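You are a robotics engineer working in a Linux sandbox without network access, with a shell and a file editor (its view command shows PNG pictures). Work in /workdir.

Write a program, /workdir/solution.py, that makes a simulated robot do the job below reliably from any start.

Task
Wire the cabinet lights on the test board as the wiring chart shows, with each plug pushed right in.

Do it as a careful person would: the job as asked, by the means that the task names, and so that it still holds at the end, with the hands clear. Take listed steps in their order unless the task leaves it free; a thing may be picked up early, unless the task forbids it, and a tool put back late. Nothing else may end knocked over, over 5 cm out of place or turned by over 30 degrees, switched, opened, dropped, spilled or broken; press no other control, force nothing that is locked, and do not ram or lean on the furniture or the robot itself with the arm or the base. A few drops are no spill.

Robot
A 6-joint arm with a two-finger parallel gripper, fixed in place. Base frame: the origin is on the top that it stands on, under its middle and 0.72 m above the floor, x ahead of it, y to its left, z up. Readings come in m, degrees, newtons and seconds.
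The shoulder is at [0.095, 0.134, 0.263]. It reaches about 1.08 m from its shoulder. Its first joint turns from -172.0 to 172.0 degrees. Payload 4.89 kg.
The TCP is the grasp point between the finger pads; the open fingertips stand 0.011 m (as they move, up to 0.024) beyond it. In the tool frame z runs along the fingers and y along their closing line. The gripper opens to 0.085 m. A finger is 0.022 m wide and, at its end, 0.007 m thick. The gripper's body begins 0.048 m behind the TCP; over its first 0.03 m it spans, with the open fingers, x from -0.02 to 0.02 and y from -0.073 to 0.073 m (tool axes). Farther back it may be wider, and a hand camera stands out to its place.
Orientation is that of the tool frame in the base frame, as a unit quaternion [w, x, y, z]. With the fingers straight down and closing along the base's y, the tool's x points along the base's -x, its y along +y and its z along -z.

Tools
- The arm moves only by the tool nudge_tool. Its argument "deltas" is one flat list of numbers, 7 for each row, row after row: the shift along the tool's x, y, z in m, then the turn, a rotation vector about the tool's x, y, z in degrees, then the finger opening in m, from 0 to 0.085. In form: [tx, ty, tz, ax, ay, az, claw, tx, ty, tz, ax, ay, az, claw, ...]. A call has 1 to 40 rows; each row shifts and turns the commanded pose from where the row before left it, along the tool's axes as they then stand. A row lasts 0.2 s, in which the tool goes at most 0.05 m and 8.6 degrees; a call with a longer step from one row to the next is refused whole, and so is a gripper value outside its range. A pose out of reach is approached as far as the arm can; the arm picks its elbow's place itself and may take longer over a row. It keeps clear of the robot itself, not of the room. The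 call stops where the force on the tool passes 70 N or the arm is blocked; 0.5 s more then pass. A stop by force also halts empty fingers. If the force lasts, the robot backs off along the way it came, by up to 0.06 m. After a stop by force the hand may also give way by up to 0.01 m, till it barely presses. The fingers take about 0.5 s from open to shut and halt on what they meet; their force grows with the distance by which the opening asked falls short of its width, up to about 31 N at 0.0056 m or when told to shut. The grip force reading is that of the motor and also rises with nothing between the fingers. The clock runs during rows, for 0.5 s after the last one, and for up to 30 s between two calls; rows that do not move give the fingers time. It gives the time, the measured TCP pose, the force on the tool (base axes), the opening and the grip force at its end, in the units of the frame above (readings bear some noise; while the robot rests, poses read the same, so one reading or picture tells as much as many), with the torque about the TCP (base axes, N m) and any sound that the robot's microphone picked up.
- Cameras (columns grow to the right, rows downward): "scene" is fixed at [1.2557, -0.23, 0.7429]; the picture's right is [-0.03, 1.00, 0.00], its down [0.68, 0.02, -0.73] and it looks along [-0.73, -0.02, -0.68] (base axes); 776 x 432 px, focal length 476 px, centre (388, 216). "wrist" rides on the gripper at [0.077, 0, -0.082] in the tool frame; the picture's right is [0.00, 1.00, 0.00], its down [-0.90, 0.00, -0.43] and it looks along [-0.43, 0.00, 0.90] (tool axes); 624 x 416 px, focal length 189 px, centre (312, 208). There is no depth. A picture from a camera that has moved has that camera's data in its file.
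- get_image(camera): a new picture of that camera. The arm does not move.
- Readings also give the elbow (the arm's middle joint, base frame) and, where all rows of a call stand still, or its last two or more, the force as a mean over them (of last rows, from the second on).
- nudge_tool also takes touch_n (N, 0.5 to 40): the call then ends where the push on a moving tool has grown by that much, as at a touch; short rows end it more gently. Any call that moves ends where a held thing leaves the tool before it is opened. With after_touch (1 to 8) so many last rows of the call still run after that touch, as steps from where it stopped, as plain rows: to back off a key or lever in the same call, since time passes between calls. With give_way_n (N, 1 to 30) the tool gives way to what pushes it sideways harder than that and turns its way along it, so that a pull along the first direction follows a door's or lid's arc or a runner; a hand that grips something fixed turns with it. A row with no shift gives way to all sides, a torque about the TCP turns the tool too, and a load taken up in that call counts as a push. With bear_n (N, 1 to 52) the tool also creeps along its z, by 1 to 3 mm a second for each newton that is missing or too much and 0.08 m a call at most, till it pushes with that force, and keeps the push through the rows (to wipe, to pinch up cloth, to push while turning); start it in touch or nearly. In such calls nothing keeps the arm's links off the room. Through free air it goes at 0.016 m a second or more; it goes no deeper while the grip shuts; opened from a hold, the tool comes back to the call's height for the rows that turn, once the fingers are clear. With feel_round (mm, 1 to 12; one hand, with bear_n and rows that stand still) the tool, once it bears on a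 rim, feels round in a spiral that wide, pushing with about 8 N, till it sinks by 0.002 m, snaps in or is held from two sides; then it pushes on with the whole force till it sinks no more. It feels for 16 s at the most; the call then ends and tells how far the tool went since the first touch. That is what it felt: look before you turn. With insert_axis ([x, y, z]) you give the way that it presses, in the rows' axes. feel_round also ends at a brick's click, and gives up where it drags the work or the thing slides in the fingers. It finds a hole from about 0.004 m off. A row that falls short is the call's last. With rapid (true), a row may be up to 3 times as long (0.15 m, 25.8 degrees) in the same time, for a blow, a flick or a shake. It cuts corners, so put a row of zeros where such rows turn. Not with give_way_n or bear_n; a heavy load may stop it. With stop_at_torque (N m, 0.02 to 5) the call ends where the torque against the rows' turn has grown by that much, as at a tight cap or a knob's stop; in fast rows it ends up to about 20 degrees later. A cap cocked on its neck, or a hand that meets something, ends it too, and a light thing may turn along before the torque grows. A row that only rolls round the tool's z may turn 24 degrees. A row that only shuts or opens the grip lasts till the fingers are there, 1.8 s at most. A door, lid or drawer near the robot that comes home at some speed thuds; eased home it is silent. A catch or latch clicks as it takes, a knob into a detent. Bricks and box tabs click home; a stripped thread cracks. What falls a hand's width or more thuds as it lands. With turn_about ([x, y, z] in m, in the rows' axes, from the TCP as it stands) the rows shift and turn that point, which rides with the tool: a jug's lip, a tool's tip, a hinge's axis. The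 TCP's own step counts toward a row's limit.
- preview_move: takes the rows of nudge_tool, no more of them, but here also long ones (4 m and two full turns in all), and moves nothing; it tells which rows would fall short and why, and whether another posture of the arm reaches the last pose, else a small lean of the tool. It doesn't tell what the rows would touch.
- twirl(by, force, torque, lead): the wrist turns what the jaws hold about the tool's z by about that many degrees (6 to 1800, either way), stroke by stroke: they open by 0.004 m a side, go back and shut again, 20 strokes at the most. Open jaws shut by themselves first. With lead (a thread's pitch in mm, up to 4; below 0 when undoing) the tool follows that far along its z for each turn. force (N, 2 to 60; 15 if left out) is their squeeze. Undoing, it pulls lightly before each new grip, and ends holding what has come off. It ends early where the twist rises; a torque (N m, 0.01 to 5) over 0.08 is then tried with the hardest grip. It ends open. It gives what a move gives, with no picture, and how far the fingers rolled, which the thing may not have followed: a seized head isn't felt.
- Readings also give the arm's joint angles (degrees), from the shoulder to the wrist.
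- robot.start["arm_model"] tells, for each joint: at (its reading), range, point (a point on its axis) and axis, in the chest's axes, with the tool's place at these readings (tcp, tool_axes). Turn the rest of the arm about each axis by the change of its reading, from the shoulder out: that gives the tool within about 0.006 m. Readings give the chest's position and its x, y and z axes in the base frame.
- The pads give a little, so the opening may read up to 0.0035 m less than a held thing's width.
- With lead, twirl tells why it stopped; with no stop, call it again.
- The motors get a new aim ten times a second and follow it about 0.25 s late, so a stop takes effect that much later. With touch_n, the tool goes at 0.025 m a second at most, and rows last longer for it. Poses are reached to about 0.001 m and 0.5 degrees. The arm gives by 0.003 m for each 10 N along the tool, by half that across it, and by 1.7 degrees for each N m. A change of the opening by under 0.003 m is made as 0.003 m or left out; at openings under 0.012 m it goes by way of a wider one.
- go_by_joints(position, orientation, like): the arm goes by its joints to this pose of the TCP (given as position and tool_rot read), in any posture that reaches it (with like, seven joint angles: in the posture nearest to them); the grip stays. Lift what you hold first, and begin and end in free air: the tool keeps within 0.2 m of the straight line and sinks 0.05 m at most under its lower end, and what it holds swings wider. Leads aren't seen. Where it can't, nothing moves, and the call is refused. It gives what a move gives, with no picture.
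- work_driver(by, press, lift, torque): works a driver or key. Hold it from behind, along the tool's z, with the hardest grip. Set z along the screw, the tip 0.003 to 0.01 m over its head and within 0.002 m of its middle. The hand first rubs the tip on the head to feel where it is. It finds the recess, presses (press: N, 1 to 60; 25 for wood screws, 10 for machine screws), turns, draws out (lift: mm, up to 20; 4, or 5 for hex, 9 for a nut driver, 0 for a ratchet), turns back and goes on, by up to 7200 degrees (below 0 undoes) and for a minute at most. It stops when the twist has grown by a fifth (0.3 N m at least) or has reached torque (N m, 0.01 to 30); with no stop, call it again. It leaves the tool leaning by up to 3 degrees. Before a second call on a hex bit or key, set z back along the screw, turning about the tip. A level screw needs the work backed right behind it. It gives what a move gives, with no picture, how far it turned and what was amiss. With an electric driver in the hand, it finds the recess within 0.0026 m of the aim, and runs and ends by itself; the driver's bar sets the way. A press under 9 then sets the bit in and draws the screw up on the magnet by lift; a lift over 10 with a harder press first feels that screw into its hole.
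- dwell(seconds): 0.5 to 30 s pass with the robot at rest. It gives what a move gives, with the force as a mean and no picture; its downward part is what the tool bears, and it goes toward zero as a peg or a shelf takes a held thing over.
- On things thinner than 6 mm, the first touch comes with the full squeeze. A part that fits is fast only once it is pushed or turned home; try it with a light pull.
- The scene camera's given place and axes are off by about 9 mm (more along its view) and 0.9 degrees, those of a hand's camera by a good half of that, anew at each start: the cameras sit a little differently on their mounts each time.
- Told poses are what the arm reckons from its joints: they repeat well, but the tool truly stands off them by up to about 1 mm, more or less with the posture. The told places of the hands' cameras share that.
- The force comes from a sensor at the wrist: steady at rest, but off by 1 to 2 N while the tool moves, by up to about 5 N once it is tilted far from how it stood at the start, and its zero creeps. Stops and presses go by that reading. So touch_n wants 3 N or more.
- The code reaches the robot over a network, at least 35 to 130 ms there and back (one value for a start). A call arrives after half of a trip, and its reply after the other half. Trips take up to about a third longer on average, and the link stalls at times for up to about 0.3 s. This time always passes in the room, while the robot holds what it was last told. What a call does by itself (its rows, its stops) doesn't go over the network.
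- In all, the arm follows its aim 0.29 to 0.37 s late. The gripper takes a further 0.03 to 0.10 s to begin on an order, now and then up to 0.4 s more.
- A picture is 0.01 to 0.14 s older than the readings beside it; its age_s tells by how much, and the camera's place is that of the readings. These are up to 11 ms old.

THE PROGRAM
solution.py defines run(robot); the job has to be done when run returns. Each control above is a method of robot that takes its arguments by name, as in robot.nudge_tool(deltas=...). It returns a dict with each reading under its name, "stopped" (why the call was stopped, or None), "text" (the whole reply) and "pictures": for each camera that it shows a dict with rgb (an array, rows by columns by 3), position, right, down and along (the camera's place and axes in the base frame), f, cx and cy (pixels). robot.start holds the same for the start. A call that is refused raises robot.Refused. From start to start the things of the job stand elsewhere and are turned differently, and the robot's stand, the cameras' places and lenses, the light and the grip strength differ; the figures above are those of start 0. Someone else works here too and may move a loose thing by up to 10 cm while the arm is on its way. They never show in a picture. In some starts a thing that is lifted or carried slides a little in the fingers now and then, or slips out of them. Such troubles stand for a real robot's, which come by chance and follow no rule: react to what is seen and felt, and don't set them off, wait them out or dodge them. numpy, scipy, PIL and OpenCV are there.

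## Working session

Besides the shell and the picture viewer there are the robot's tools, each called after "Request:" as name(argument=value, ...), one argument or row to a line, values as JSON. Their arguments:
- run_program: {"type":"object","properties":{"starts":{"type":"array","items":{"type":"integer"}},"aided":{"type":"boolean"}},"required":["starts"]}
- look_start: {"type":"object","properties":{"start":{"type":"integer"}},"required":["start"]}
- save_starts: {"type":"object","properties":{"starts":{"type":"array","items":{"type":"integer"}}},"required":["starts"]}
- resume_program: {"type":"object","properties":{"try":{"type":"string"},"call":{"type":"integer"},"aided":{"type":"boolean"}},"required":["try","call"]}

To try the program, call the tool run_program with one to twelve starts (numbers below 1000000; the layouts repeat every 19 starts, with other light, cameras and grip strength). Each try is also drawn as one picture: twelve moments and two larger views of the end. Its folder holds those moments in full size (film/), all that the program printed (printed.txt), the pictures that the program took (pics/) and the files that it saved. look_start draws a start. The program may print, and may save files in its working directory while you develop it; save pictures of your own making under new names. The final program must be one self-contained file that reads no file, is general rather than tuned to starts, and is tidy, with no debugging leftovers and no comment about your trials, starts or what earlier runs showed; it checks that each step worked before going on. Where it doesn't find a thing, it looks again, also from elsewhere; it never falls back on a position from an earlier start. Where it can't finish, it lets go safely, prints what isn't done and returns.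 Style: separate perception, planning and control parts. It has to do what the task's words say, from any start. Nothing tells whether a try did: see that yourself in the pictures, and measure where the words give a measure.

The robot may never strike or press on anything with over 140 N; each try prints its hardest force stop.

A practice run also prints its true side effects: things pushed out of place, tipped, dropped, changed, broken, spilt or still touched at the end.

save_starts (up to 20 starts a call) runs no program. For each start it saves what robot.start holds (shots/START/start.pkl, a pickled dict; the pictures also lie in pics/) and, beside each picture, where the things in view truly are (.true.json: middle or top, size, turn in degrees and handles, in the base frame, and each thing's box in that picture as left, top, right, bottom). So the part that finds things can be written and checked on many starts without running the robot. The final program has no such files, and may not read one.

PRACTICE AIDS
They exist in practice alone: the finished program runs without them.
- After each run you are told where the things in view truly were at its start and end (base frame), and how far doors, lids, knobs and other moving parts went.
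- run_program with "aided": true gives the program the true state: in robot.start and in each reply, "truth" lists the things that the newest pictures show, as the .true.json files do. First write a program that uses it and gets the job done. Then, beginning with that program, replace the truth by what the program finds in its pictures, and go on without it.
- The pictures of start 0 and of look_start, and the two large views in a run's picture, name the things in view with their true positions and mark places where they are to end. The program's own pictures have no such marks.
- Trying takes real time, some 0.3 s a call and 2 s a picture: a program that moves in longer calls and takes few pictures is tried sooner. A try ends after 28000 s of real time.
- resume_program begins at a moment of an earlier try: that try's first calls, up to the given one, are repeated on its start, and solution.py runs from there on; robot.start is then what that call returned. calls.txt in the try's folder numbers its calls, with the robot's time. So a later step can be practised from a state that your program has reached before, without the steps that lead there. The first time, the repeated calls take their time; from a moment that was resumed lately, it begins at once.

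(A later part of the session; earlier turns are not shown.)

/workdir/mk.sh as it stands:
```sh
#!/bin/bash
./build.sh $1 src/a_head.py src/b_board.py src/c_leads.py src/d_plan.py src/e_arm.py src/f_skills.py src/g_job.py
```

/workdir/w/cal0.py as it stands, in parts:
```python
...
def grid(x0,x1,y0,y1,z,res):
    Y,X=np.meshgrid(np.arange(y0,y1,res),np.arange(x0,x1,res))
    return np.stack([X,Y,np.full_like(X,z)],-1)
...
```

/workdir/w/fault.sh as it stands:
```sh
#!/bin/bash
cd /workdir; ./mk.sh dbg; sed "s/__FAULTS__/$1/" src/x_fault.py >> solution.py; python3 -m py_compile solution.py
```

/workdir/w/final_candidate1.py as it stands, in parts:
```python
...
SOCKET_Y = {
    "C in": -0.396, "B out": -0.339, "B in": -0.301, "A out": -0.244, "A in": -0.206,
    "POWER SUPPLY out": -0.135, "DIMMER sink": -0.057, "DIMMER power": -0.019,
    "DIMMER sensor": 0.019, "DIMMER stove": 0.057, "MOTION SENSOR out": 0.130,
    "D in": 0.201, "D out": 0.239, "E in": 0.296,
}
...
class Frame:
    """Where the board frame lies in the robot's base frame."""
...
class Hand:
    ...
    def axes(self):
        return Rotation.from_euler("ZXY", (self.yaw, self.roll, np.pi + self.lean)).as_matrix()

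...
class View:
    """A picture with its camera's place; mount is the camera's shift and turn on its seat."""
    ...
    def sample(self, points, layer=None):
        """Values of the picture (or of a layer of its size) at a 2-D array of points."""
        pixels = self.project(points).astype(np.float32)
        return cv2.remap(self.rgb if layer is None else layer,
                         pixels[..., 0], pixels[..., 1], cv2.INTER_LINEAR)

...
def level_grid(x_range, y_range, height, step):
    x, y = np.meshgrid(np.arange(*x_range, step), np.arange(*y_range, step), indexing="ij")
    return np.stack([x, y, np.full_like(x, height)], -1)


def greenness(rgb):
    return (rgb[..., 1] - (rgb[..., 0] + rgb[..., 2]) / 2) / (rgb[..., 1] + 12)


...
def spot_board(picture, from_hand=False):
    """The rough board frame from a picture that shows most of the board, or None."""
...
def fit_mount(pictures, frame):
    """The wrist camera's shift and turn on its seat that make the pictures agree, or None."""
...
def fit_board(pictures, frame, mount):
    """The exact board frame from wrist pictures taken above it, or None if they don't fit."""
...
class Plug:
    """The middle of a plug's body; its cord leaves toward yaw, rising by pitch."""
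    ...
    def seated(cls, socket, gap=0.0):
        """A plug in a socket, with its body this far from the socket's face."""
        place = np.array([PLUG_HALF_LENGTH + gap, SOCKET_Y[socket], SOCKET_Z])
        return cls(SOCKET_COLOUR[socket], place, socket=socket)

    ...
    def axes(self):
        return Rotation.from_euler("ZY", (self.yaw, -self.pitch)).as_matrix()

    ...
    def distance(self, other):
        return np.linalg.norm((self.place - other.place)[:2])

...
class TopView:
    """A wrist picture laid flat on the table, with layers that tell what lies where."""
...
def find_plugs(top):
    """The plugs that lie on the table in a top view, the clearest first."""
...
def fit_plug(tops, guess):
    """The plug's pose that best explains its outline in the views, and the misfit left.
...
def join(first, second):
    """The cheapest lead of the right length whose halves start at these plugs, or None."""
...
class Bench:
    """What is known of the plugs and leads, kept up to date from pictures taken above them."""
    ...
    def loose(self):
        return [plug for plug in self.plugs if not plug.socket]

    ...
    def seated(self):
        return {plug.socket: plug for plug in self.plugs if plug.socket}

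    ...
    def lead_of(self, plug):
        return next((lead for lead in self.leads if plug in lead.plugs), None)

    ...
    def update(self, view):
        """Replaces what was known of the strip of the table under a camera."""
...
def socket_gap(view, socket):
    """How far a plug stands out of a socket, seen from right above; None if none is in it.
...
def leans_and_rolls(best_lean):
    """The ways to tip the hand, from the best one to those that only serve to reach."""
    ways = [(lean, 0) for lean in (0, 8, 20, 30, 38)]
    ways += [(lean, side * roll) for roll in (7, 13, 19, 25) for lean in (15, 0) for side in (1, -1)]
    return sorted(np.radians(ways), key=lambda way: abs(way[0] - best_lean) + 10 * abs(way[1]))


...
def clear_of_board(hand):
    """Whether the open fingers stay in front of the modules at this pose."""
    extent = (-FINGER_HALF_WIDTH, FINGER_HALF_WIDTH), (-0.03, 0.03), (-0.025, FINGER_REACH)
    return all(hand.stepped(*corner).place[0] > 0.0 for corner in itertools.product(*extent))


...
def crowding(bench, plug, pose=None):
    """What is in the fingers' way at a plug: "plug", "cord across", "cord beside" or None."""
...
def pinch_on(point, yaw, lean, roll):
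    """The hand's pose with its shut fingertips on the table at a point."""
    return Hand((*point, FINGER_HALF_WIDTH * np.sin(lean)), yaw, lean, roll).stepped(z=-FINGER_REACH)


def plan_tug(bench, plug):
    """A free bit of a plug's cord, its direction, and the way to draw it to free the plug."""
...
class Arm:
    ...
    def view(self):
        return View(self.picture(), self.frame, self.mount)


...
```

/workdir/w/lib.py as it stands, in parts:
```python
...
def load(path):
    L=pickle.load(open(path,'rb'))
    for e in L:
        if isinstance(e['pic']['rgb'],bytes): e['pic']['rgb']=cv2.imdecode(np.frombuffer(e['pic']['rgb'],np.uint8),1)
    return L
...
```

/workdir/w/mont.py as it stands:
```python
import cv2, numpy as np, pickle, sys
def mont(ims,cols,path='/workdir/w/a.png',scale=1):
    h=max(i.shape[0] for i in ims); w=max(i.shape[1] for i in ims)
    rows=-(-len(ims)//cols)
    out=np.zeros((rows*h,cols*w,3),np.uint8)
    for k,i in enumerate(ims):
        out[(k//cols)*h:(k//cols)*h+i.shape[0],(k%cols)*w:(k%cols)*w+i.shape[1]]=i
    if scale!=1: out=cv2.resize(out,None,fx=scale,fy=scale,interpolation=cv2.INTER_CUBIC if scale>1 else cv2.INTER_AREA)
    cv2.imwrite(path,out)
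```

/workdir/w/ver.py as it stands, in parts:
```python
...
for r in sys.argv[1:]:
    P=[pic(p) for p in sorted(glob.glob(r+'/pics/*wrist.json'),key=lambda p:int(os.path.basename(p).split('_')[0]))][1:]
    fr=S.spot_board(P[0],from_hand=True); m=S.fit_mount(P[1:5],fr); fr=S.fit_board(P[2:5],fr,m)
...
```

View /workdir/w/b.png

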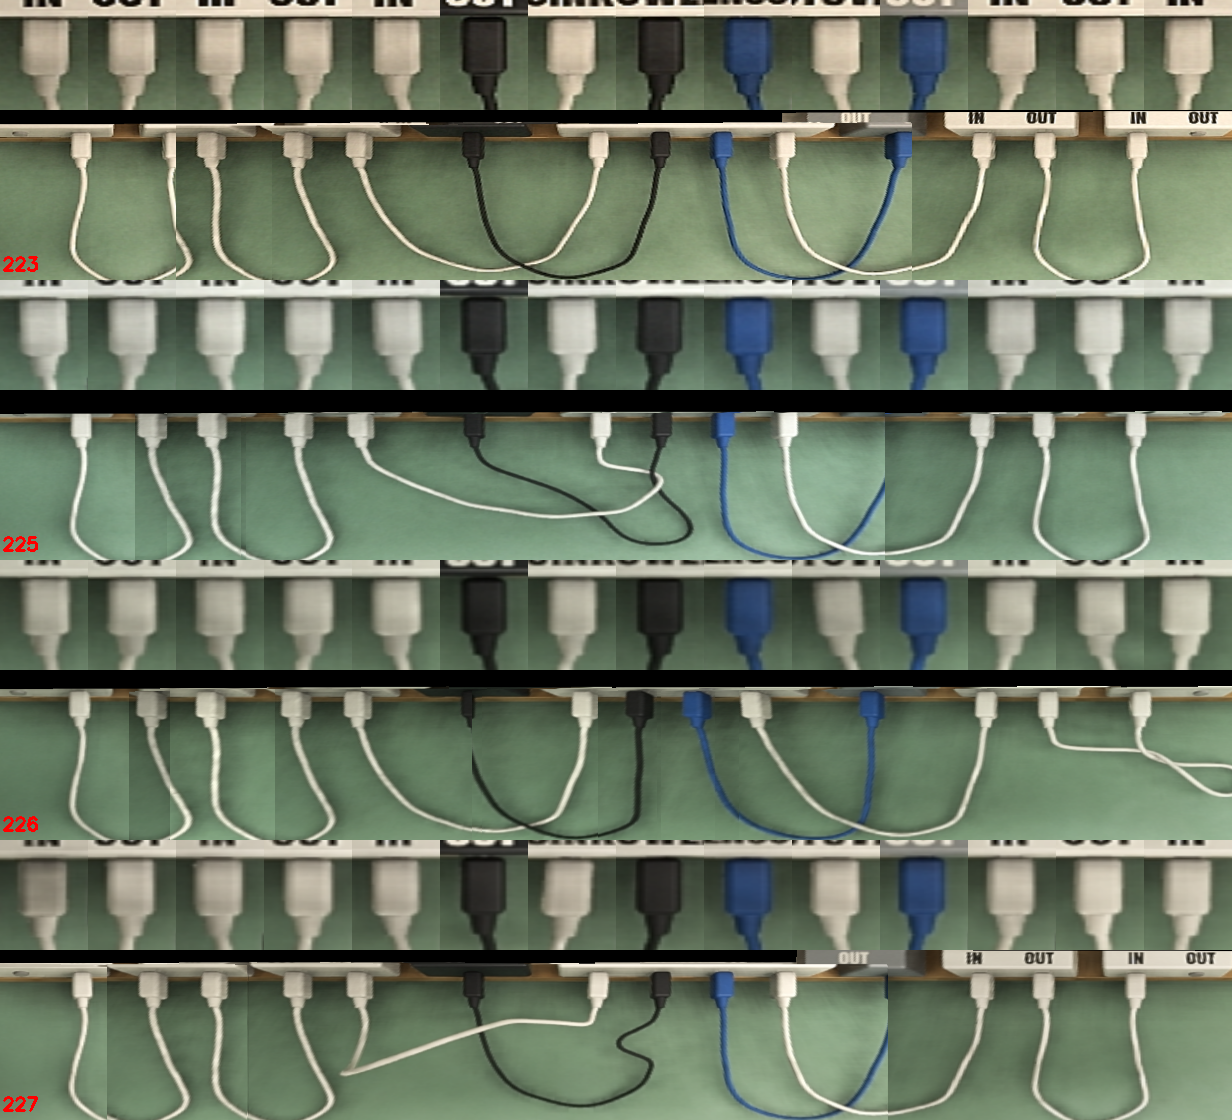

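View /workdir/w/a.png

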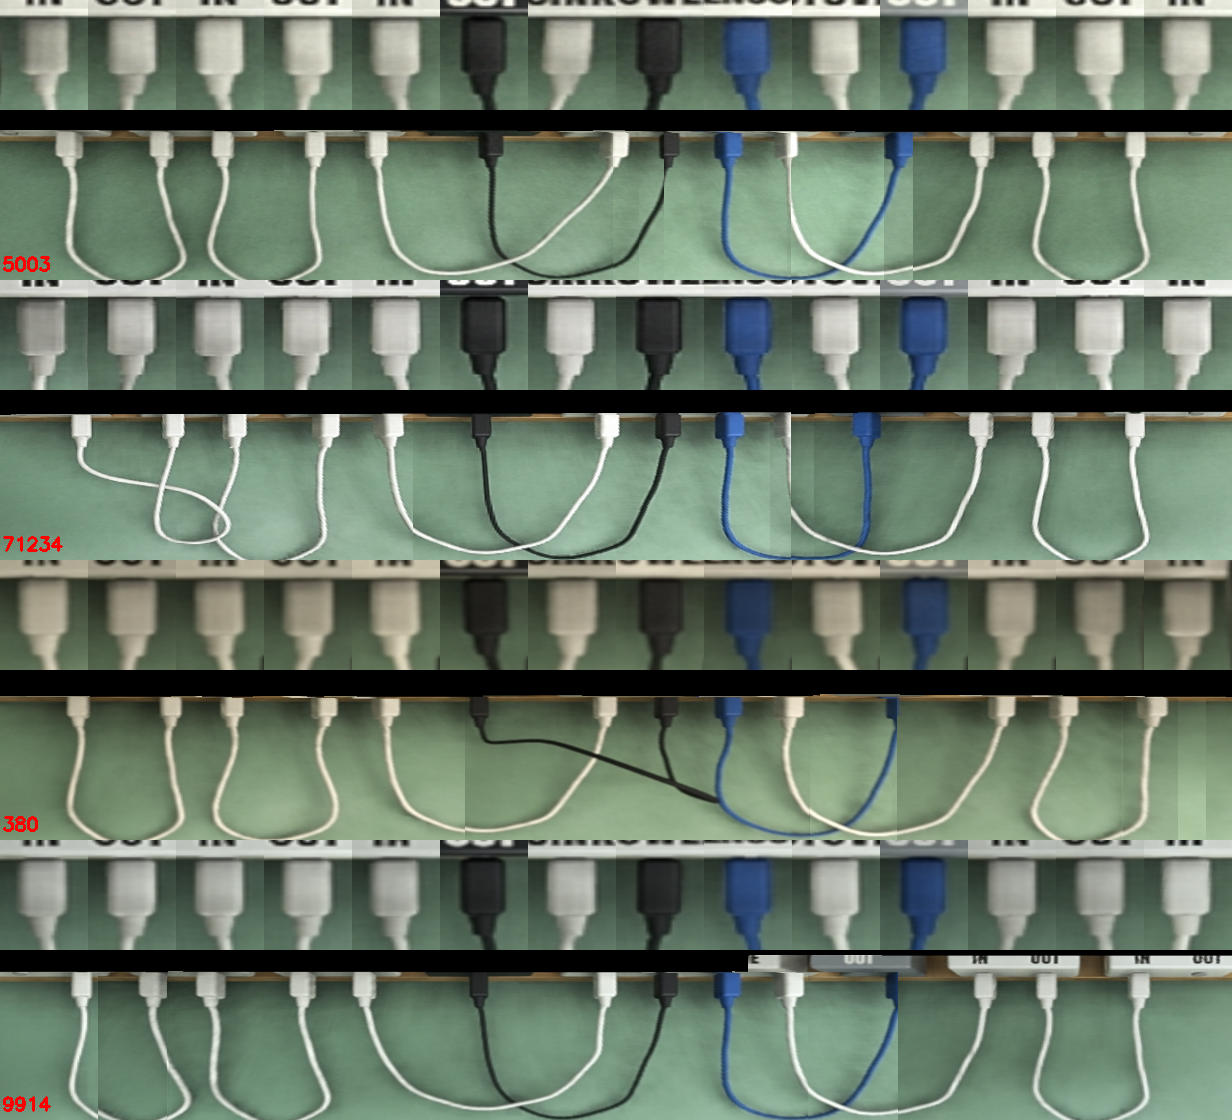

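```bash
cd /workdir; cat > w/yaw.py <<'E'
from lib import *
import importlib.util, os
spec=importlib.util.spec_from_file_location('S','/workdir/w/final_candidate1.py'); S=importlib.util.module_from_spec(spec); sys.modules['S']=S; spec.loader.exec_module(S)
def yaw_of(v,s):
    y=S.SOCKET_Y[s]; grid=S.level_grid((0.004,0.021),(y-0.012,y+0.012),0.032,0.0002); g=S.greenness(v.sample(grid))
    bg=np.median(np.r_[g[:,:10].ravel(),g[:,-10:].ravel()]); b=np.median(g[:,50:70]); w=np.clip(((bg-g)/(bg-b)-0.3)/0.4,0,1); w[:,:14]=0; w[:,-14:]=0
    c=(w*(grid[...,1]-y)).sum(1)/w.sum(1); k,o=np.polyfit(grid[:,0,0],c,1)
    return np.degrees(k),(o+k*0.013)*1000
if __name__=='__main__':
    allv=[]
    for r in sys.argv[1:]:
        out={}
        for i,e in enumerate(load(r+'/log.pkl')):
            if e['tag'] and e['tag'][0]=='seat':
                v=S.View(e['pic'],S.Frame(*e['frame']),e['mount']); out.setdefault(e['tag'][1],[]).append((i,*yaw_of(v,e['tag'][1])))
        med=np.median([l[-1][1] for l in out.values()])
        for s,l in out.items():
            allv.append(l[-1][1]-med)
            if abs(l[-1][1]-med)>1.6: print(r,s,[(i,round(a-med,1),round(o,1)) for i,a,o in np.array(l).tolist()])
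    print(len(allv),np.percentile(np.abs(allv),[50,90,99]))
E
python3 w/yaw.py runs/01[567]_* runs/02[0125]_* 2>&1 | cut -c1-170
```

```text
runs/015_start57 E in [(14.0, np.float64(0.3), -0.4), (86.0, np.float64(-6.0), -0.4)]
runs/015_start64 POWER SUPPLY out [(26.0, np.float64(0.1), 0.2), (75.0, np.float64(2.0), -0.1)]
runs/016_start60 A out [(14.0, np.float64(-0.3), 0.0), (82.0, np.float64(2.0), 0.6)]
runs/016_start74 DIMMER stove [(50.0, np.float64(0.2), -0.4), (74.0, np.float64(1.8), 0.3)]
runs/017_start58 A out [(14.0, np.float64(1.2), -0.1), (73.0, np.float64(-1.7), -0.4)]
runs/017_start58 DIMMER power [(64.0, np.float64(1.5), 0.0), (77.0, np.float64(2.4), -0.1)]
runs/017_start82 DIMMER power [(42.0, np.float64(-1.2), 0.1), (77.0, np.float64(-1.7), 0.1)]
433 [0.279 0.853 1.744]
```

```bash
cd /workdir; cat > w/yaw2.py <<'E'
from yaw import *
def pic(p):
    d=json.load(open(p)); d={k:np.array(v) if isinstance(v,list) else v for k,v in d.items()}
    d['rgb']=cv2.imread(p[:-4]+'png')[...,::-1].copy(); d['n']=int(os.path.basename(p).split('_')[0]); return d
ims=[]
for r in sys.argv[1:]:
    P=[pic(p) for p in sorted(glob.glob(r+'/pics/*wrist.json'),key=lambda p:int(os.path.basename(p).split('_')[0]))][1:]
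    fr=S.spot_board(P[0],from_hand=True); m=S.fit_mount(P[1:5],fr); fr=S.fit_board(P[2:5],fr,m); out={}
    for p in P[5:]:
        v=S.View(p,fr,m); s=min(S.SOCKET_Y,key=lambda s:abs(S.SOCKET_Y[s]-v.place[1]))
        if abs(v.place[0])<0.015 and abs(v.place[2]-0.18)<0.02 and abs(v.place[1]-S.SOCKET_Y[s])<0.012 and v.axes[1,0]>0.85: out.setdefault(s,[]).append((p['n'],*yaw_of(v,s),v))
    med=np.median([l[-1][1] for l in out.values()])
    for s,l in out.items():
        if abs(l[-1][1]-med)>1.6:
            print(r,s,['call %d yaw %.1f y %.1f gap %.1f'%(i,a-med,o,1000*(S.socket_gap(v,s) or 0)) for i,a,o,v in l])
            for i,a,o,v in (l[0],l[-1]):
                y=S.SOCKET_Y[s]; im=bgr(v.sample(S.level_grid((-0.008,0.045),(y-0.016,y+0.016),0.032,0.00022))); cv2.putText(im,'%s %d'%(r.split('start')[1],i),(2,230),0,0.5,(0,0,255),1); ims.append(cv2.resize(im,(146,241)))
mont(ims,8)
E
python3 w/yaw2.py runs/027_start210 runs/028_start220 runs/029_start{226,227,5003}
```

```text
runs/027_start210 B in ['call 49 yaw 0.3 y -0.1 gap 0.2', 'call 488 yaw -2.7 y -1.1 gap 0.0']
runs/027_start210 DIMMER sink ['call 293 yaw 0.8 y -0.0 gap -0.2', 'call 496 yaw -2.7 y -0.6 gap -0.0']
runs/029_start226 DIMMER stove ['call 325 yaw 0.5 y 0.1 gap 0.0', 'call 488 yaw 3.0 y 0.8 gap -4.8']
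runs/029_start227 DIMMER sink ['call 327 yaw 0.3 y -0.3 gap 0.1', 'call 613 yaw -3.3 y -1.0 gap -0.0']
runs/029_start5003 DIMMER power ['call 276 yaw -0.9 y 0.3 gap -0.1', 'call 460 yaw -2.5 y -0.2 gap -0.0']
runs/029_start5003 DIMMER sink ['call 328 yaw -0.7 y 0.0 gap 0.1', 'call 458 yaw -3.5 y -1.0 gap 0.0']
```

View /workdir/w/a.png

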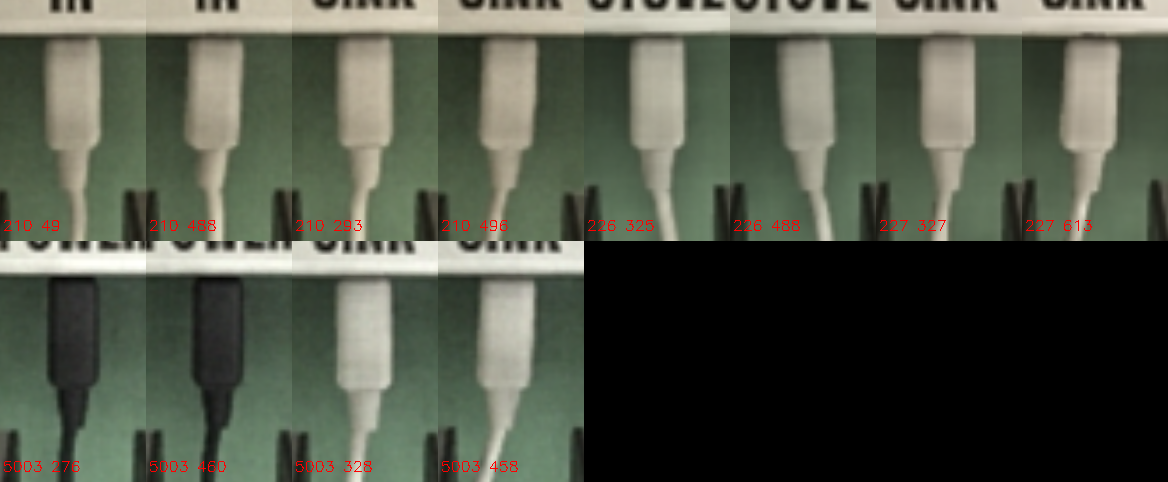

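```bash
cd /workdir; cmp solution.py w/final_candidate1.py && w/fault.sh "{}"
```

```text
(no output)
```

Request:
resume_program(
  try="runs/029_start5003",
  call=1,
)

```text
start 5003: the program ran to its end; ended at 683 s after 446 calls; force stops 0; side effects: none; picture: runs/030_start5003/film.png
truly, at the start (base frame, m): white lead middle [0.36, 0.129, 0.002]; white plug middle [0.276, 0.084, 0.006], turned 100.0 degrees; white plug middle [0.266, 0.143, 0.006], turned 100.0 degrees; white lead middle [0.442, 0.326, 0.003]; white plug middle [0.349, 0.312, 0.006], turned 79.0 degrees; white plug middle [0.359, 0.371, 0.006], turned 80.0 degrees; white lead middle [0.37, 0.323, 0.002]; white plug middle [0.275, 0.315, 0.006], turned 76.0 degrees; white plug middle [0.29, 0.374, 0.006], turned 76.0 degrees; black lead middle [0.321, 0.472, 0.002]; black plug middle [0.232, 0.439, 0.006], turned 92.0 degrees; black plug middle [0.23, 0.499, 0.006], turned 92.0 degrees; blue lead middle [0.347, 0.625, 0.002]; blue plug middle [0.262, 0.578, 0.006], turned 101.0 degrees; blue plug middle [0.25, 0.636, 0.006], turned 101.0 degrees; white lead middle [0.395, 0.772, 0.002]
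truly, at the end (base frame, m): white lead middle [0.292, 0.167, 0.014]; white plug middle [0.203, 0.139, 0.027], turned 90.0 degrees; white plug middle [0.203, 0.196, 0.026], turned 90.0 degrees; white lead middle [0.292, 0.261, 0.014]; white plug middle [0.203, 0.234, 0.026], turned 90.0 degrees; white plug middle [0.203, 0.291, 0.026], turned 90.0 degrees; white lead middle [0.288, 0.401, 0.015]; white plug middle [0.203, 0.329, 0.026], turned 90.0 degrees; white plug middle [0.203, 0.478, 0.026], turned 89.0 degrees; black lead middle [0.29, 0.458, 0.013]; black plug middle [0.203, 0.4, 0.027], turned 90.0 degrees; black plug middle [0.203, 0.516, 0.026], turned 90.0 degrees; blue lead middle [0.291, 0.609, 0.013]; blue plug middle [0.201, 0.554, 0.026], turned 90.0 degrees; blue plug middle [0.201, 0.665, 0.026], turned 90.0 degrees; white lead middle [0.288, 0.663, 0.015]
All leads are plugged in as the chart shows.
```

Request:
resume_program(
  try="runs/029_start227",
  call=1,
)

```text
start 227: the program ran to its end; ended at 629 s after 427 calls; force stops 0; side effects: none; picture: runs/031_start227/film.png
truly, at the start (base frame, m): white lead middle [0.296, 0.209, 0.002]; white plug middle [0.209, 0.171, 0.006], turned 95.0 degrees; white plug middle [0.203, 0.231, 0.006], turned 95.0 degrees; white lead middle [0.33, 0.339, 0.002]; white plug middle [0.26, 0.275, 0.006], turned 114.0 degrees; white plug middle [0.236, 0.33, 0.006], turned 114.0 degrees; white lead middle [0.305, 0.46, 0.002]; white plug middle [0.253, 0.392, 0.006], turned 115.0 degrees; white plug middle [0.205, 0.436, 0.006], turned 120.0 degrees; black lead middle [0.321, 0.486, 0.004]; black plug middle [0.226, 0.486, 0.007], turned 71.0 degrees; black plug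 middle [0.246, 0.543, 0.006], turned 73.0 degrees; blue lead middle [0.346, 0.676, 0.002]; blue plug middle [0.258, 0.634, 0.006], turned 97.0 degrees; blue plug middle [0.25, 0.693, 0.006], turned 97.0 degrees; white lead middle [0.332, 0.779, 0.002]
truly, at the end (base frame, m): white lead middle [0.241, 0.218, 0.014]; white plug middle [0.152, 0.189, 0.027], turned 90.0 degrees; white plug middle [0.152, 0.246, 0.026], turned 90.0 degrees; white lead middle [0.241, 0.314, 0.014]; white plug middle [0.152, 0.284, 0.026], turned 90.0 degrees; white plug middle [0.152, 0.341, 0.026], turned 90.0 degrees; white lead middle [0.236, 0.453, 0.013]; white plug middle [0.152, 0.379, 0.026], turned 91.0 degrees; white plug middle [0.152, 0.528, 0.026], turned 89.0 degrees; black lead middle [0.239, 0.506, 0.013]; black plug middle [0.152, 0.45, 0.026], turned 90.0 degrees; black plug middle [0.152, 0.566, 0.026], turned 90.0 degrees; blue lead middle [0.239, 0.66, 0.013]; blue plug middle [0.149, 0.604, 0.026], turned 90.0 degrees; blue plug middle [0.149, 0.715, 0.026], turned 90.0 degrees; white lead middle [0.237, 0.714, 0.015]
All leads are plugged in as the chart shows.
```

```bash
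cd /workdir; cp w/final_candidate1.py solution.py; grep -n "MOVE\|tug\|pop" runs/030_start5003/dbg.txt | cut -c1-150; n=$(grep -n "^tug" runs/030_start5003/dbg.txt | head -1 | cut -d: -f1); sed -n "$((n-7)),$((n+75))p" runs/030_start5003/dbg.txt | cut -c1-135
```

```text
24:MOVE 0.0 white [ 0.074 -0.392  0.006] 7 B out
53:MOVE -6.0 white [ 0.082 -0.449  0.006] 38 C in
83:MOVE 0.0 blue [0.072 0.044 0.006] 7 DIMMER sensor
113:MOVE -6.0 blue [0.061 0.098 0.006] -15 MOTION SENSOR out
144:MOVE 0.0 white [0.125 0.187 0.006] 15 DIMMER stove
173:MOVE -6.0 white [0.1   0.235 0.006] -67 D in
202:MOVE 0.0 white [0.102 0.293 0.006] 15 D out
232:MOVE -6.0 white [0.074 0.346 0.006] -38 E in
262:MOVE 0.8 black [ 0.039 -0.036  0.006] 0 DIMMER power
292:MOVE -6.0 black [ 0.039 -0.097  0.006] 7 POWER SUPPLY out
322:MOVE 2.5 white [ 0.1   -0.162  0.006] -15 DIMMER sink
351:MOVE -6.0 white [ 0.078 -0.223  0.006] 38 A in
380:MOVE 12.6 white [ 0.092 -0.164  0.006] -52 B in
409:MOVE 3.0 white [ 0.118 -0.14   0.006] -45 A out
416:tug Hand(place=array([ 0.14841875, -0.17462818,  0.024     ]), yaw=np.float32(-0.88288486), lean=(0.0), roll=(0.0)) [ 0.025397   -0.03090295]
429:MOVE 3.0 white [ 0.116 -0.141  0.006] -67 A out
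436:tug Hand(place=array([ 0.1355129 , -0.19174407,  0.024     ]), yaw=np.float32(-1.0421634), lean=(0.0), roll=(0.0)) [ 0.02017413 -0.03453989]
449:MOVE 3.0 white [ 0.116 -0.18   0.006] -52 A out
456:tug Hand(place=array([ 0.13491908, -0.20887052,  0.024     ]), yaw=np.float32(-1.0320098), lean=(0.0), roll=(0.0)) [ 0.02052379 -0.03433328]
469:MOVE -6.0 white [ 0.135 -0.212  0.006] -60 A out
MOVE 3.0 white [ 0.118 -0.14   0.006] -45 A out
  mv t521.4 [146.5, -239.3, 73.4] ylr -45.0 20.0 -0.1 off [-0.4, 0.2, 0.3] F [-0.3, 0.8, 0.2] w 0.0207  
  pic 60 wrist
  mv t523.9 [217.4, -168.6, 73.2] ylr -45.0 20.0 -0.1 off [-0.2, 0.2, 0.1] F [-0.2, 1.0, -0.2] w 0.0207  
  pic 61 wrist
close [([117.9, -142.9, 6.0], (-42.7), (0.0), (0.051), ((6.0), (1.3)))]
crowd cord across False [8. 0.]
tug Hand(place=array([ 0.14841875, -0.17462818,  0.024     ]), yaw=np.float32(-0.88288486), lean=(0.0), roll=(0.0)) [ 0.025397   -0.030
  mv t528.0 [148.2, -175.2, 74.1] ylr -50.6 0.0 0.1 off [-0.2, -0.6, 0.1] F [-0.4, 0.2, 0.4] w 0.0156  
  mv t530.5 [148.6, -175.0, 35.8] ylr -50.6 0.0 0.1 off [0.2, -0.4, -0.2] F [-0.2, -0.0, 0.5] w 0.0156  
  mv t532.3 [148.6, -174.8, 23.9] ylr -50.6 0.1 -0.0 off [0.2, -0.2, 1.9] F [-0.6, 0.4, 0.7] w 0.016 stopped in row 5: the force on the
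  mv t533.3 [148.6, -174.7, 24.9] ylr -50.6 0.0 0.1 off [-0.0, 0.1, 0.0] F [-0.3, 0.4, -0.2] w 0.016  
  mv t534.4 [148.6, -174.7, 24.9] ylr -50.6 0.0 0.1 off [-0.0, 0.1, 0.0] F [-0.1, 0.4, -0.2] w 0.0  
  mv t537.2 [173.5, -205.3, 26.7] ylr -50.6 0.0 0.1 off [-0.4, 0.4, -0.2] F [-0.7, 0.4, 0.2] w 0.0  
  mv t538.3 [173.5, -205.3, 26.7] ylr -50.6 0.0 0.1 off [-0.3, 0.2, -0.1] F [-0.7, 0.3, -0.1] w 0.0207  
  mv t539.2 [173.4, -205.5, 66.9] ylr -50.6 0.0 0.1 off [-0.4, 0.1, 0.1] F [-0.4, -0.4, -0.3] w 0.0207  
  mv t545.3 [173.3, -205.3, 200.0] ylr -50.6 0.0 0.1 off [-0.3, 0.5, 0.0] F [-0.4, -0.1, -0.9] w 0.0207  
  mv t548.1 [172.7, -219.7, 182.9] ylr -0.2 0.1 -0.1 off [0.7, 0.6, -0.1] F [-0.5, 0.4, 0.1] w 0.0207  
  pic 62 wrist
bench 14 bla DIMMER power-POWER SUPPLY out 9/71 | blu DIMMER sensor-MOTION SENSOR out 7/73 | whi B out-C in 4/47 | whi DIMMER stove-D i
MOVE 3.0 white [ 0.116 -0.141  0.006] -67 A out
  mv t552.8 [193.1, -197.7, 92.7] ylr -67.2 19.9 -0.2 off [-0.3, 0.4, 0.4] F [-0.8, 0.7, -0.4] w 0.0207  
  pic 63 wrist
  mv t555.2 [100.6, -236.3, 92.4] ylr -67.4 19.9 -0.0 off [-0.4, 0.0, 0.1] F [-0.4, 0.8, 0.2] w 0.0207  
  pic 64 wrist
close [([116.0, -144.0, 6.0], (-67.4), (0.0), (0.032), ((5.3), (1.3)))]
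crowd cord across False [8. 0.]
tug Hand(place=array([ 0.1355129 , -0.19174407,  0.024     ]), yaw=np.float32(-1.0421634), lean=(0.0), roll=(0.0)) [ 0.02017413 -0.0345
  mv t559.0 [135.3, -192.0, 74.5] ylr -59.7 0.1 0.4 off [-0.2, -0.2, 0.5] F [-0.2, 0.3, 0.1] w 0.016  
  mv t561.5 [135.6, -191.9, 36.0] ylr -59.7 0.1 0.4 off [0.1, -0.1, 0.0] F [-0.3, -0.4, -0.2] w 0.016  
  mv t563.4 [135.5, -191.7, 23.9] ylr -59.6 0.0 -0.2 off [0.0, 0.1, 1.9] F [-0.5, -0.0, 0.2] w 0.016 stopped in row 5: the force on the
  mv t564.3 [135.3, -191.7, 24.9] ylr -59.6 0.0 -0.2 off [-0.2, -0.0, 0.0] F [-0.4, -0.0, -0.4] w 0.016  
  mv t565.4 [135.3, -191.7, 24.9] ylr -59.6 0.0 -0.2 off [-0.1, -0.0, 0.0] F [-0.6, -0.0, -0.3] w 0.0027  
  mv t568.2 [155.4, -226.1, 27.3] ylr -59.6 0.1 -0.2 off [-0.2, 0.1, 0.4] F [-0.8, 0.9, -0.2] w 0.0027  
  mv t569.7 [155.4, -226.1, 27.3] ylr -59.6 0.1 -0.2 off [-0.1, 0.0, 0.2] F [-0.5, 0.4, 0.0] w 0.0207  
  mv t570.7 [155.2, -226.4, 66.8] ylr -59.6 0.1 -0.2 off [-0.5, -0.3, -0.3] F [-0.6, -0.2, -0.2] w 0.0207  
  mv t576.7 [156.0, -225.8, 199.7] ylr -59.6 0.1 -0.2 off [0.0, 0.4, -0.3] F [-0.4, -0.4, -0.5] w 0.0207  
  mv t579.7 [172.2, -220.9, 182.9] ylr -0.2 0.2 0.1 off [0.2, 0.2, -0.1] F [-0.8, 0.2, -0.2] w 0.0207  
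  pic 65 wrist
bench 14 bla DIMMER power-POWER SUPPLY out 9/71 | blu DIMMER sensor-MOTION SENSOR out 7/73 | whi B out-C in 3/9 | whi DIMMER stove-D in
MOVE 3.0 white [ 0.116 -0.18   0.006] -52 A out
  mv t584.1 [210.9, -221.7, 72.7] ylr -52.6 19.9 0.0 off [-0.1, 0.2, -0.4] F [-0.3, 0.6, 0.0] w 0.0207  
  pic 66 wrist
  mv t586.6 [131.2, -282.8, 73.1] ylr -52.4 19.9 -0.1 off [-0.4, 0.0, 0.0] F [-0.0, 1.1, -0.3] w 0.0207  
  pic 67 wrist
close [([116.9, -182.4, 6.0], (-53.9), (0.0), (0.057), ((6.0), (0.5)))]
crowd cord across False [8. 0.]
tug Hand(place=array([ 0.13491908, -0.20887052,  0.024     ]), yaw=np.float32(-1.0320098), lean=(0.0), roll=(0.0)) [ 0.02052379 -0.0343
  mv t590.6 [135.0, -209.0, 74.2] ylr -59.2 0.1 0.1 off [0.1, -0.1, 0.2] F [-0.8, -0.2, -0.3] w 0.0156  
  mv t593.0 [135.2, -209.1, 35.9] ylr -59.2 0.1 0.1 off [0.3, -0.2, -0.1] F [-0.3, 0.4, 0.0] w 0.0156  
  mv t594.9 [135.3, -209.0, 24.0] ylr -59.2 0.1 0.1 off [0.4, -0.1, 2.0] F [0.0, -0.1, 0.4] w 0.0156 stopped in row 5: the force on the
  mv t595.9 [135.0, -209.0, 25.0] ylr -59.2 0.1 0.1 off [-0.3, -0.0, 0.0] F [-0.2, 0.3, -0.2] w 0.0156  
  mv t597.0 [135.1, -209.0, 25.0] ylr -59.2 0.1 0.1 off [-0.1, -0.0, 0.0] F [-0.3, 0.3, -0.2] w 0.0027  
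  mv t599.8 [156.1, -243.0, 26.6] ylr -59.2 0.1 0.1 off [0.4, 0.3, -0.4] F [-0.5, 0.2, -0.1] w 0.0027  
  mv t600.9 [156.1, -242.9, 26.6] ylr -59.2 0.1 0.1 off [0.2, 0.3, -0.2] F [-0.4, 0.2, -0.1] w 0.0207  
  mv t601.9 [155.2, -243.7, 66.8] ylr -59.2 0.1 0.2 off [-0.6, -0.5, -0.0] F [-0.4, -0.1, -0.6] w 0.0207  
  mv t607.9 [155.0, -242.9, 200.0] ylr -59.2 0.0 0.3 off [-0.4, 0.8, 0.0] F [-0.4, 0.1, -0.5] w 0.0207  
  mv t610.9 [172.1, -239.4, 183.2] ylr 0.2 0.0 -0.2 off [0.1, 1.0, 0.2] F [-0.6, 0.2, 0.1] w 0.0207  
  pic 68 wrist
bench 14 bla DIMMER power-POWER SUPPLY out 9/71 | blu DIMMER sensor-MOTION SENSOR out 7/73 | whi B out-C in 6/10 | whi DIMMER stove-D i
MOVE -6.0 white [ 0.135 -0.212  0.006] -60 A out
  mv t616.3 [223.6, -266.0, 73.2] ylr -59.8 19.9 -0.1 off [-0.7, 0.5, 0.1] F [-0.6, 0.7, 0.1] w 0.0207  
  pic 69 wrist
  mv t618.7 [136.9, -316.6, 73.8] ylr -59.8 19.8 0.0 off [-0.8, -0.1, 0.7] F [-0.2, 0.5, 0.0] w 0.0207  
  pic 70 wrist
close [([136.1, -215.1, 6.0], (-60.6), (0.0), (0.061), ((5.7), (0.4)))]
crowd None False [20.  0.]
  mv t622.1 [148.5, -236.8, 65.2] ylr -60.6 19.8 -0.1 off [0.2, -0.1, -0.2] F [-0.5, 0.9, -0.1] w 0.0207  
  mv t624.0 [144.4, -229.1, 42.8] ylr -60.6 19.8 -0.1 off [0.2, 0.4, -0.0] F [-0.6, 0.6, -0.5] w 0.0207  
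  mv t625.6 [141.7, -224.3, 27.5] ylr -60.7 20.2 -0.1 off [0.1, 0.4, -0.3] F [-0.2, 0.8, -0.7] w 0.0207  
  mv t626.7 [141.7, -224.2, 27.4] ylr -60.5 20.2 -0.1 off [0.1, 0.4, -0.3] F [-0.2, 0.7, -0.7] w 0.0119  
  mv t633.8 [42.3, -244.3, 47.6] ylr 0.0 19.9 0.3 off [0.1, -0.1, -0.3] F [0.1, 0.8, 0.0] w 0.0119  
  mv t634.9 [37.6, -244.4, 47.4] ylr 0.0 19.9 0.3 off [0.4, -0.2, -0.5] F [-0.3, 0.8, -0.2] w 0.0119  
  mv t636.7 [30.5, -244.1, 47.7] ylr -0.0 19.9 -0.0 off [1.2, 0.2, -0.0] F [3.2, 0.7, -1.7] w 0.0119  
  mv t637.8 [28.7, -244.0, 47.7] ylr 0.1 19.7 0.0 off [2.9, 0.3, -0.0] F [7.6, -0.8, -1.3] w 0.0119  
  mv t638.9 [25.0, -244.4, 48.0] ylr -0.0 19.5 0.1 off [2.7, -0.0, 0.3] F [8.7, 1.0, -2.5] w 0.0119  {'heard': 'snap'}
  mv t640.1 [23.6, -244.1, 47.9] ylr 0.1 19.5 0.0 off [3.8, 0.3, 0.2] F [10.2, 0.7, -3.3] w 0.0119  
  mv t641.2 [23.5, -244.1, 48.1] ylr -0.0 19.0 -0.0 off [6.2, 0.3, 0.4] F [18.3, -1.6, -5.1] w 0.0119  
push A out [0. 0.] in
  mv t642.6 [23.5, -244.1, 48.2] ylr 0.0 18.9 -0.1 off [0.0, -0.0, 0.1] F [0.4, 0.7, -0.3] w 0.0119  
offset A out [ 0.3 -0.1  0.6]
  mv t643.8 [23.5, -244.1, 48.1] ylr 0.0 18.9 -0.1 off [0.0, -0.0, 0.0] F [-0.2, 0.9, -0.2] w 0.0207  
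  mv t644.8 [35.7, -244.3, 86.1] ylr 0.0 18.9 -0.1 off [-0.8, -0.3, 0.2] F [-0.5, 0.8, -0.6] w 0.0207  
```

```bash
cd /workdir; cat > w/seq.py <<'E'
"""usage: seq.py run [first last] : the sequence of looks in a final-build run; draws glances between two calls"""
from yaw import *
def pic(p):
    d=json.load(open(p)); d={k:np.array(v) if isinstance(v,list) else v for k,v in d.items()}
    d['rgb']=cv2.imread(p[:-4]+'png')[...,::-1].copy(); d['n']=int(os.path.basename(p).split('_')[0]); return d
r=sys.argv[1]; ims=[]; txt=[]
P=[pic(p) for p in sorted(glob.glob(r+'/pics/*wrist.json'),key=lambda p:int(os.path.basename(p).split('_')[0]))][1:]
fr=S.spot_board(P[0],from_hand=True); m=S.fit_mount(P[1:5],fr); fr=S.fit_board(P[2:5],fr,m); prev=None
for p in P[5:]:
    v=S.View(p,fr,m); s=min(S.SOCKET_Y,key=lambda s:abs(S.SOCKET_Y[s]-v.place[1]))
    if abs(v.place[0])<0.015 and abs(v.place[2]-0.18)<0.02 and abs(v.place[1]-S.SOCKET_Y[s])<0.012 and v.axes[1,0]>0.85: txt.append('[%s]'%s); prev='s'
    elif v.place[2]>0.24:
        txt.append('g%d'%p['n'])
        if len(sys.argv)>2 and prev!='g' and int(sys.argv[2])<=p['n']<=int(sys.argv[3]):
            im=bgr(v.sample(S.level_grid((-0.02,0.26),(v.place[1]-0.18,v.place[1]+0.18),0.004,0.0011))); cv2.putText(im,str(p['n']),(2,245),0,0.6,(0,0,255),2); ims.append(cv2.resize(im,(327,254)))
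        prev='g'
    else: txt.append('c'); prev='c'
print(' '.join(txt[:-14]).replace('c c','C'))
if ims: mont(ims,4)
E
python3 w/seq.py runs/029_start227; python3 w/seq.py runs/029_start380;  python3 w/seq.py runs/028_start220; python3 w/seq.py runs/029_start227 270 600 >/dev/null
```

```text
g17 g19 g22 C [A out] g51 C [B in] g80 C [B out] g109 C [C in] g138 C [DIMMER sensor] g167 C [MOTION SENSOR out] g195 C [DIMMER stove] g221 C [D in] g247 C [D out] g276 C [E in] g303 C [DIMMER sink] g329 C [A in] g354 C [DIMMER power] g379 C g399 g401 g403 g405 g407 C g427 C g434 C g442 C g449 C g456 C g463 g466 g468 g470 g472 g474 g476 [POWER SUPPLY out] [POWER SUPPLY out] g493 g495 g497 g499 C g518 C g537 C g555 C g574 C [POWER SUPPLY out] g599
g17 g19 g22 C [A out] g53 C [B in] g83 C [D out] g112 C [E in] g145 C [DIMMER stove] g172 C [D in] g198 C g213 C [MOTION SENSOR out] g240 C g255 C g275 C g294 C g314 C g333 C [DIMMER sensor] g361 C [POWER SUPPLY out] g387 C [DIMMER power] g412 C [A in] g437 C g456 C [DIMMER sink] g481 C g500 C [C in] g527 C [B out] g555
g17 g19 g22 C [A out] g52 g54 g57 g59 g62 C [B in] g91 C [B out] g119 C [C in] g147 C [D out] g175 C [E in] g203 C [MOTION SENSOR out] g231 C [DIMMER sensor] g258 C [DIMMER stove] g284 C g304 C [D in] g330 C [A in] g357 C g376 C g395 C [POWER SUPPLY out] g420 C [DIMMER power] g445 C g464 C g483 C [DIMMER sink] g508
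```

View /workdir/w/a.png

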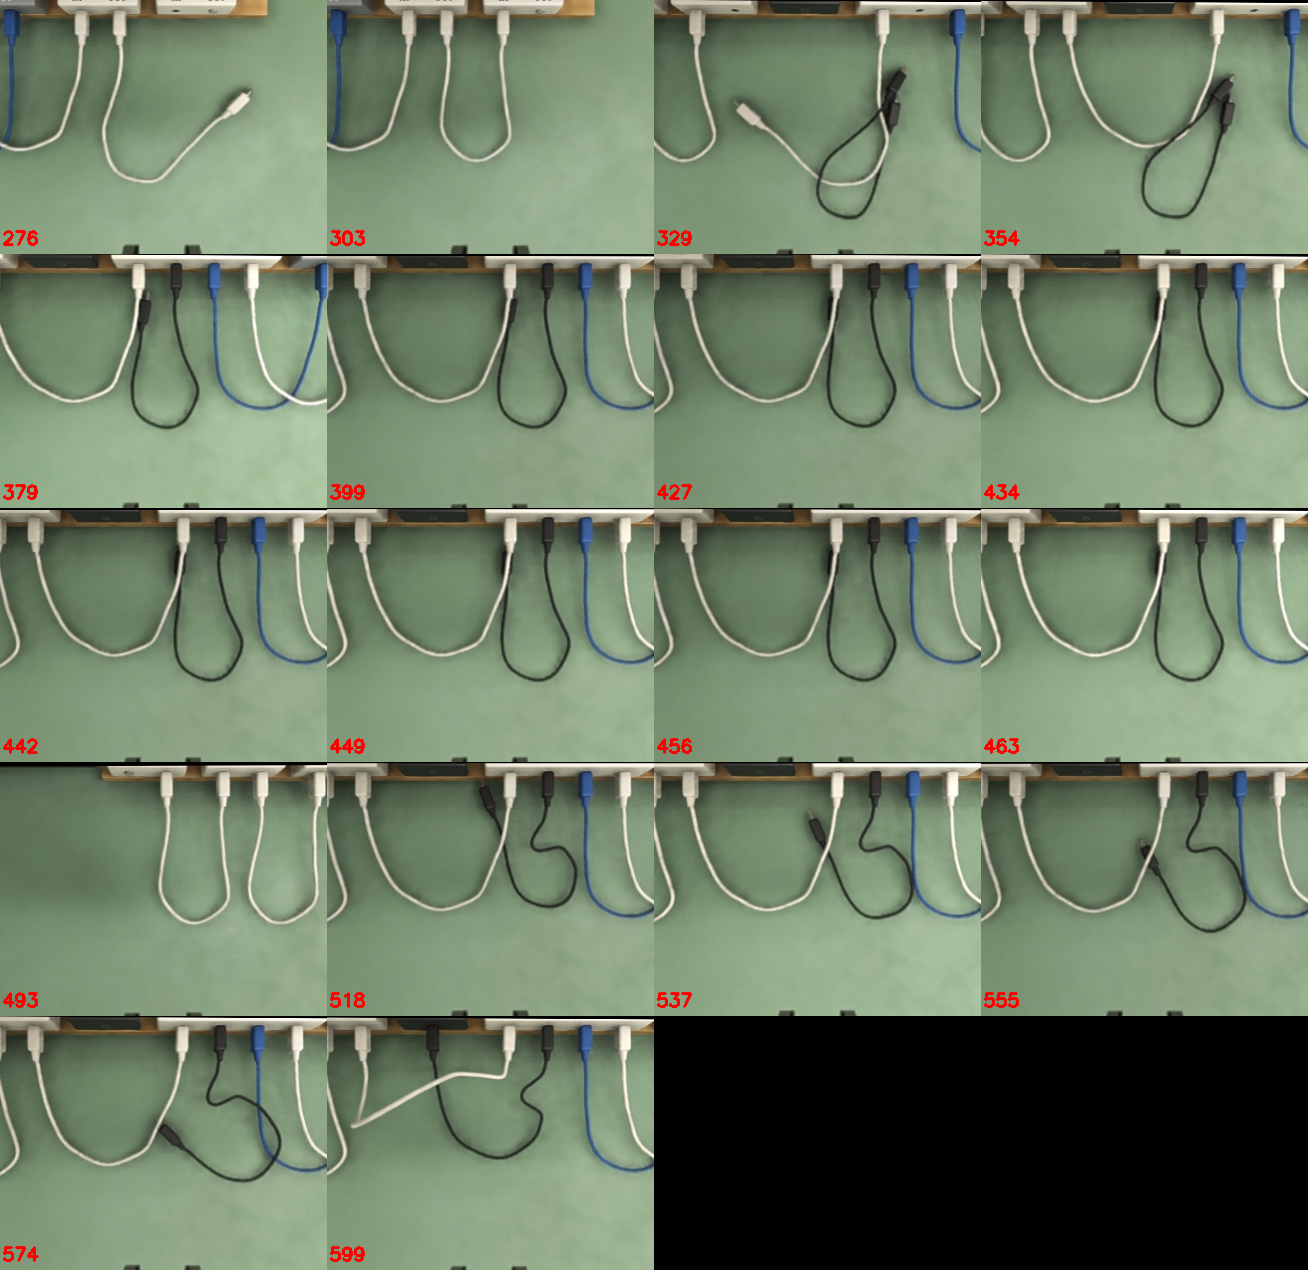

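```bash
cd /workdir; cat > w/rep.py <<'E'
from yaw import *
def pic(p):
    d=json.load(open(p)); d={k:np.array(v) if isinstance(v,list) else v for k,v in d.items()}
    d['rgb']=cv2.imread(p[:-4]+'png')[...,::-1].copy(); d['n']=int(os.path.basename(p).split('_')[0]); return d
r='runs/029_start227'
P=[pic(p) for p in sorted(glob.glob(r+'/pics/*wrist.json'),key=lambda p:int(os.path.basename(p).split('_')[0]))][1:]
fr=S.spot_board(P[0],from_hand=True); m=S.fit_mount(P[1:5],fr); fr=S.fit_board(P[2:5],fr,m)
b=S.Bench(); b.plugs=[S.Plug.seated(s) for s in S.SOCKET_Y if s!='POWER SUPPLY out']; tops=[]; ims=[]
for p in P[5:]:
    if not 379<=p['n']<=476: continue
    v=S.View(p,fr,m)
    if v.place[2]>0.24:
        b.update(v); tops=[]
        print(p['n'],[(q.colour,(q.place[:2]*1000).round().tolist(),round(np.degrees(q.yaw)),round(float(q.doubt),2),b.lead_of(q) and round(b.lead_of(q).cost),S.crowding(b,q)) for q in b.loose])
    elif b.loose:
        plug=b.loose[0]; tops.append(S.TopView(v,plug.place,0.07,0.0005))
        im=bgr(tops[-1].view.sample(tops[-1].grid)); cv2.putText(im,str(p['n']),(2,20),0,0.6,(0,0,255),2); ims.append(cv2.resize(im,(210,210)))
        if len(tops)==2:
            gs=[f for t in tops for f in S.find_plugs(t) if f.colour==plug.colour and f.distance(plug)<0.015 and np.cos(f.yaw-plug.yaw)>0.5]
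            print('   close',[((f.place*1000).round().tolist(),round(np.degrees(f.yaw)),round(float(mm),2),f.stuck_in) for f,mm in (S.fit_plug(tops,g) for g in gs)])
            pt,yaw,way=S.plan_tug(b,plug); print('   tug',pt.round(3),round(np.degrees(yaw)),way.round(3),[S.clear_of_board(S.pinch_on(pt,yaw,l,ro)) for l,ro in S.leans_and_rolls(0.0)].count(True))
mont(ims,6)
E
python3 w/rep.py; sed -n '380,400p;408,436p' runs/029_start227/calls.txt | awk '{printf "%s:%s:%s ",$1,$2,substr($4,1,3)}'
```

```text
379 [('black', [45.0, -54.0], -8, 0.14, 9, 'cord beside')]
   close [([44.0, -54.0, 6.0], -10, 0.07, None), ([44.0, -54.0, 6.0], -10, 0.07, None)]
   tug [ 0.126 -0.068] 1 [0.04 0.  ] 21
399 []
401 []
403 [('black', [43.0, -59.0], -15, 0.49, 23, 'plug')]
405 [('black', [43.0, -56.0], -8, 0.0, 3, 'plug')]
407 [('black', [43.0, -56.0], -8, 0.0, 3, 'plug')]
   close [([38.0, -58.0, 11.0], -4, 0.04, None), ([42.0, -58.0, 9.0], -12, 0.06, None)]
   tug [ 0.121 -0.067] -9 [ 0.039 -0.007] 21
427 [('black', [43.0, -61.0], -172, 0.38, 80, 'plug')]
   close []
   tug [-0.01  -0.079] -119 [ 0.021 -0.034] 0
434 [('black', [45.0, -61.0], -172, 0.43, 80, 'plug')]
   close []
   tug [-0.016 -0.037] 88 [0.001 0.04 ] 0
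442 [('black', [45.0, -60.0], -172, 0.35, 80, 'plug')]
   close []
   tug [-0.016 -0.037] 90 [0.   0.04] 0
449 [('black', [45.0, -60.0], -172, 0.43, 80, 'plug')]
   close []
   tug [-0.019 -0.039] 92 [-0.001  0.04 ] 0
456 [('black', [45.0, -61.0], -172, 0.33, 80, 'plug')]
   close []
   tug [-0.016 -0.037] 88 [0.001 0.04 ] 0
463 [('black', [45.0, -61.0], -172, 0.43, 80, 'plug')]
466 [('black', [45.0, -61.0], -172, 0.43, 80, 'plug')]
468 []
470 []
472 []
474 []
476 []
380:583.7:nud 381:585.8:nud 382:585.8:get 383:587.5:pre 384:589.4:nud 385:589.5:get 386:591.4:nud 387:591.5:get 388:593.6:nud 389:593.7:get 390:595.4:pre 391:597.5:nud 392:597.5:get 393:599.9:nud 394:599.9:get 395:602.2:nud 396:602.3:get 397:604.0:pre 398:606.1:nud 399:606.2:get 400:608.5:nud 408:616.6:get 409:618.7:nud 410:618.8:get 411:620.5:pre 412:622.6:nud 413:622.7:get 414:625.0:nud 415:625.1:get 416:627.4:nud 417:627.5:get 418:631.8:nud 419:631.8:get 420:635.8:nud 421:635.9:get 422:640.2:nud 423:640.2:get 424:643.4:nud 425:643.5:get 426:647.4:nud 427:647.5:get 428:651.7:nud 429:651.8:get 430:655.7:nud 431:655.8:get 432:657.7:nud 433:657.7:get 434:657.8:pre 435:660.3:nud 436:662.7:nud 
```

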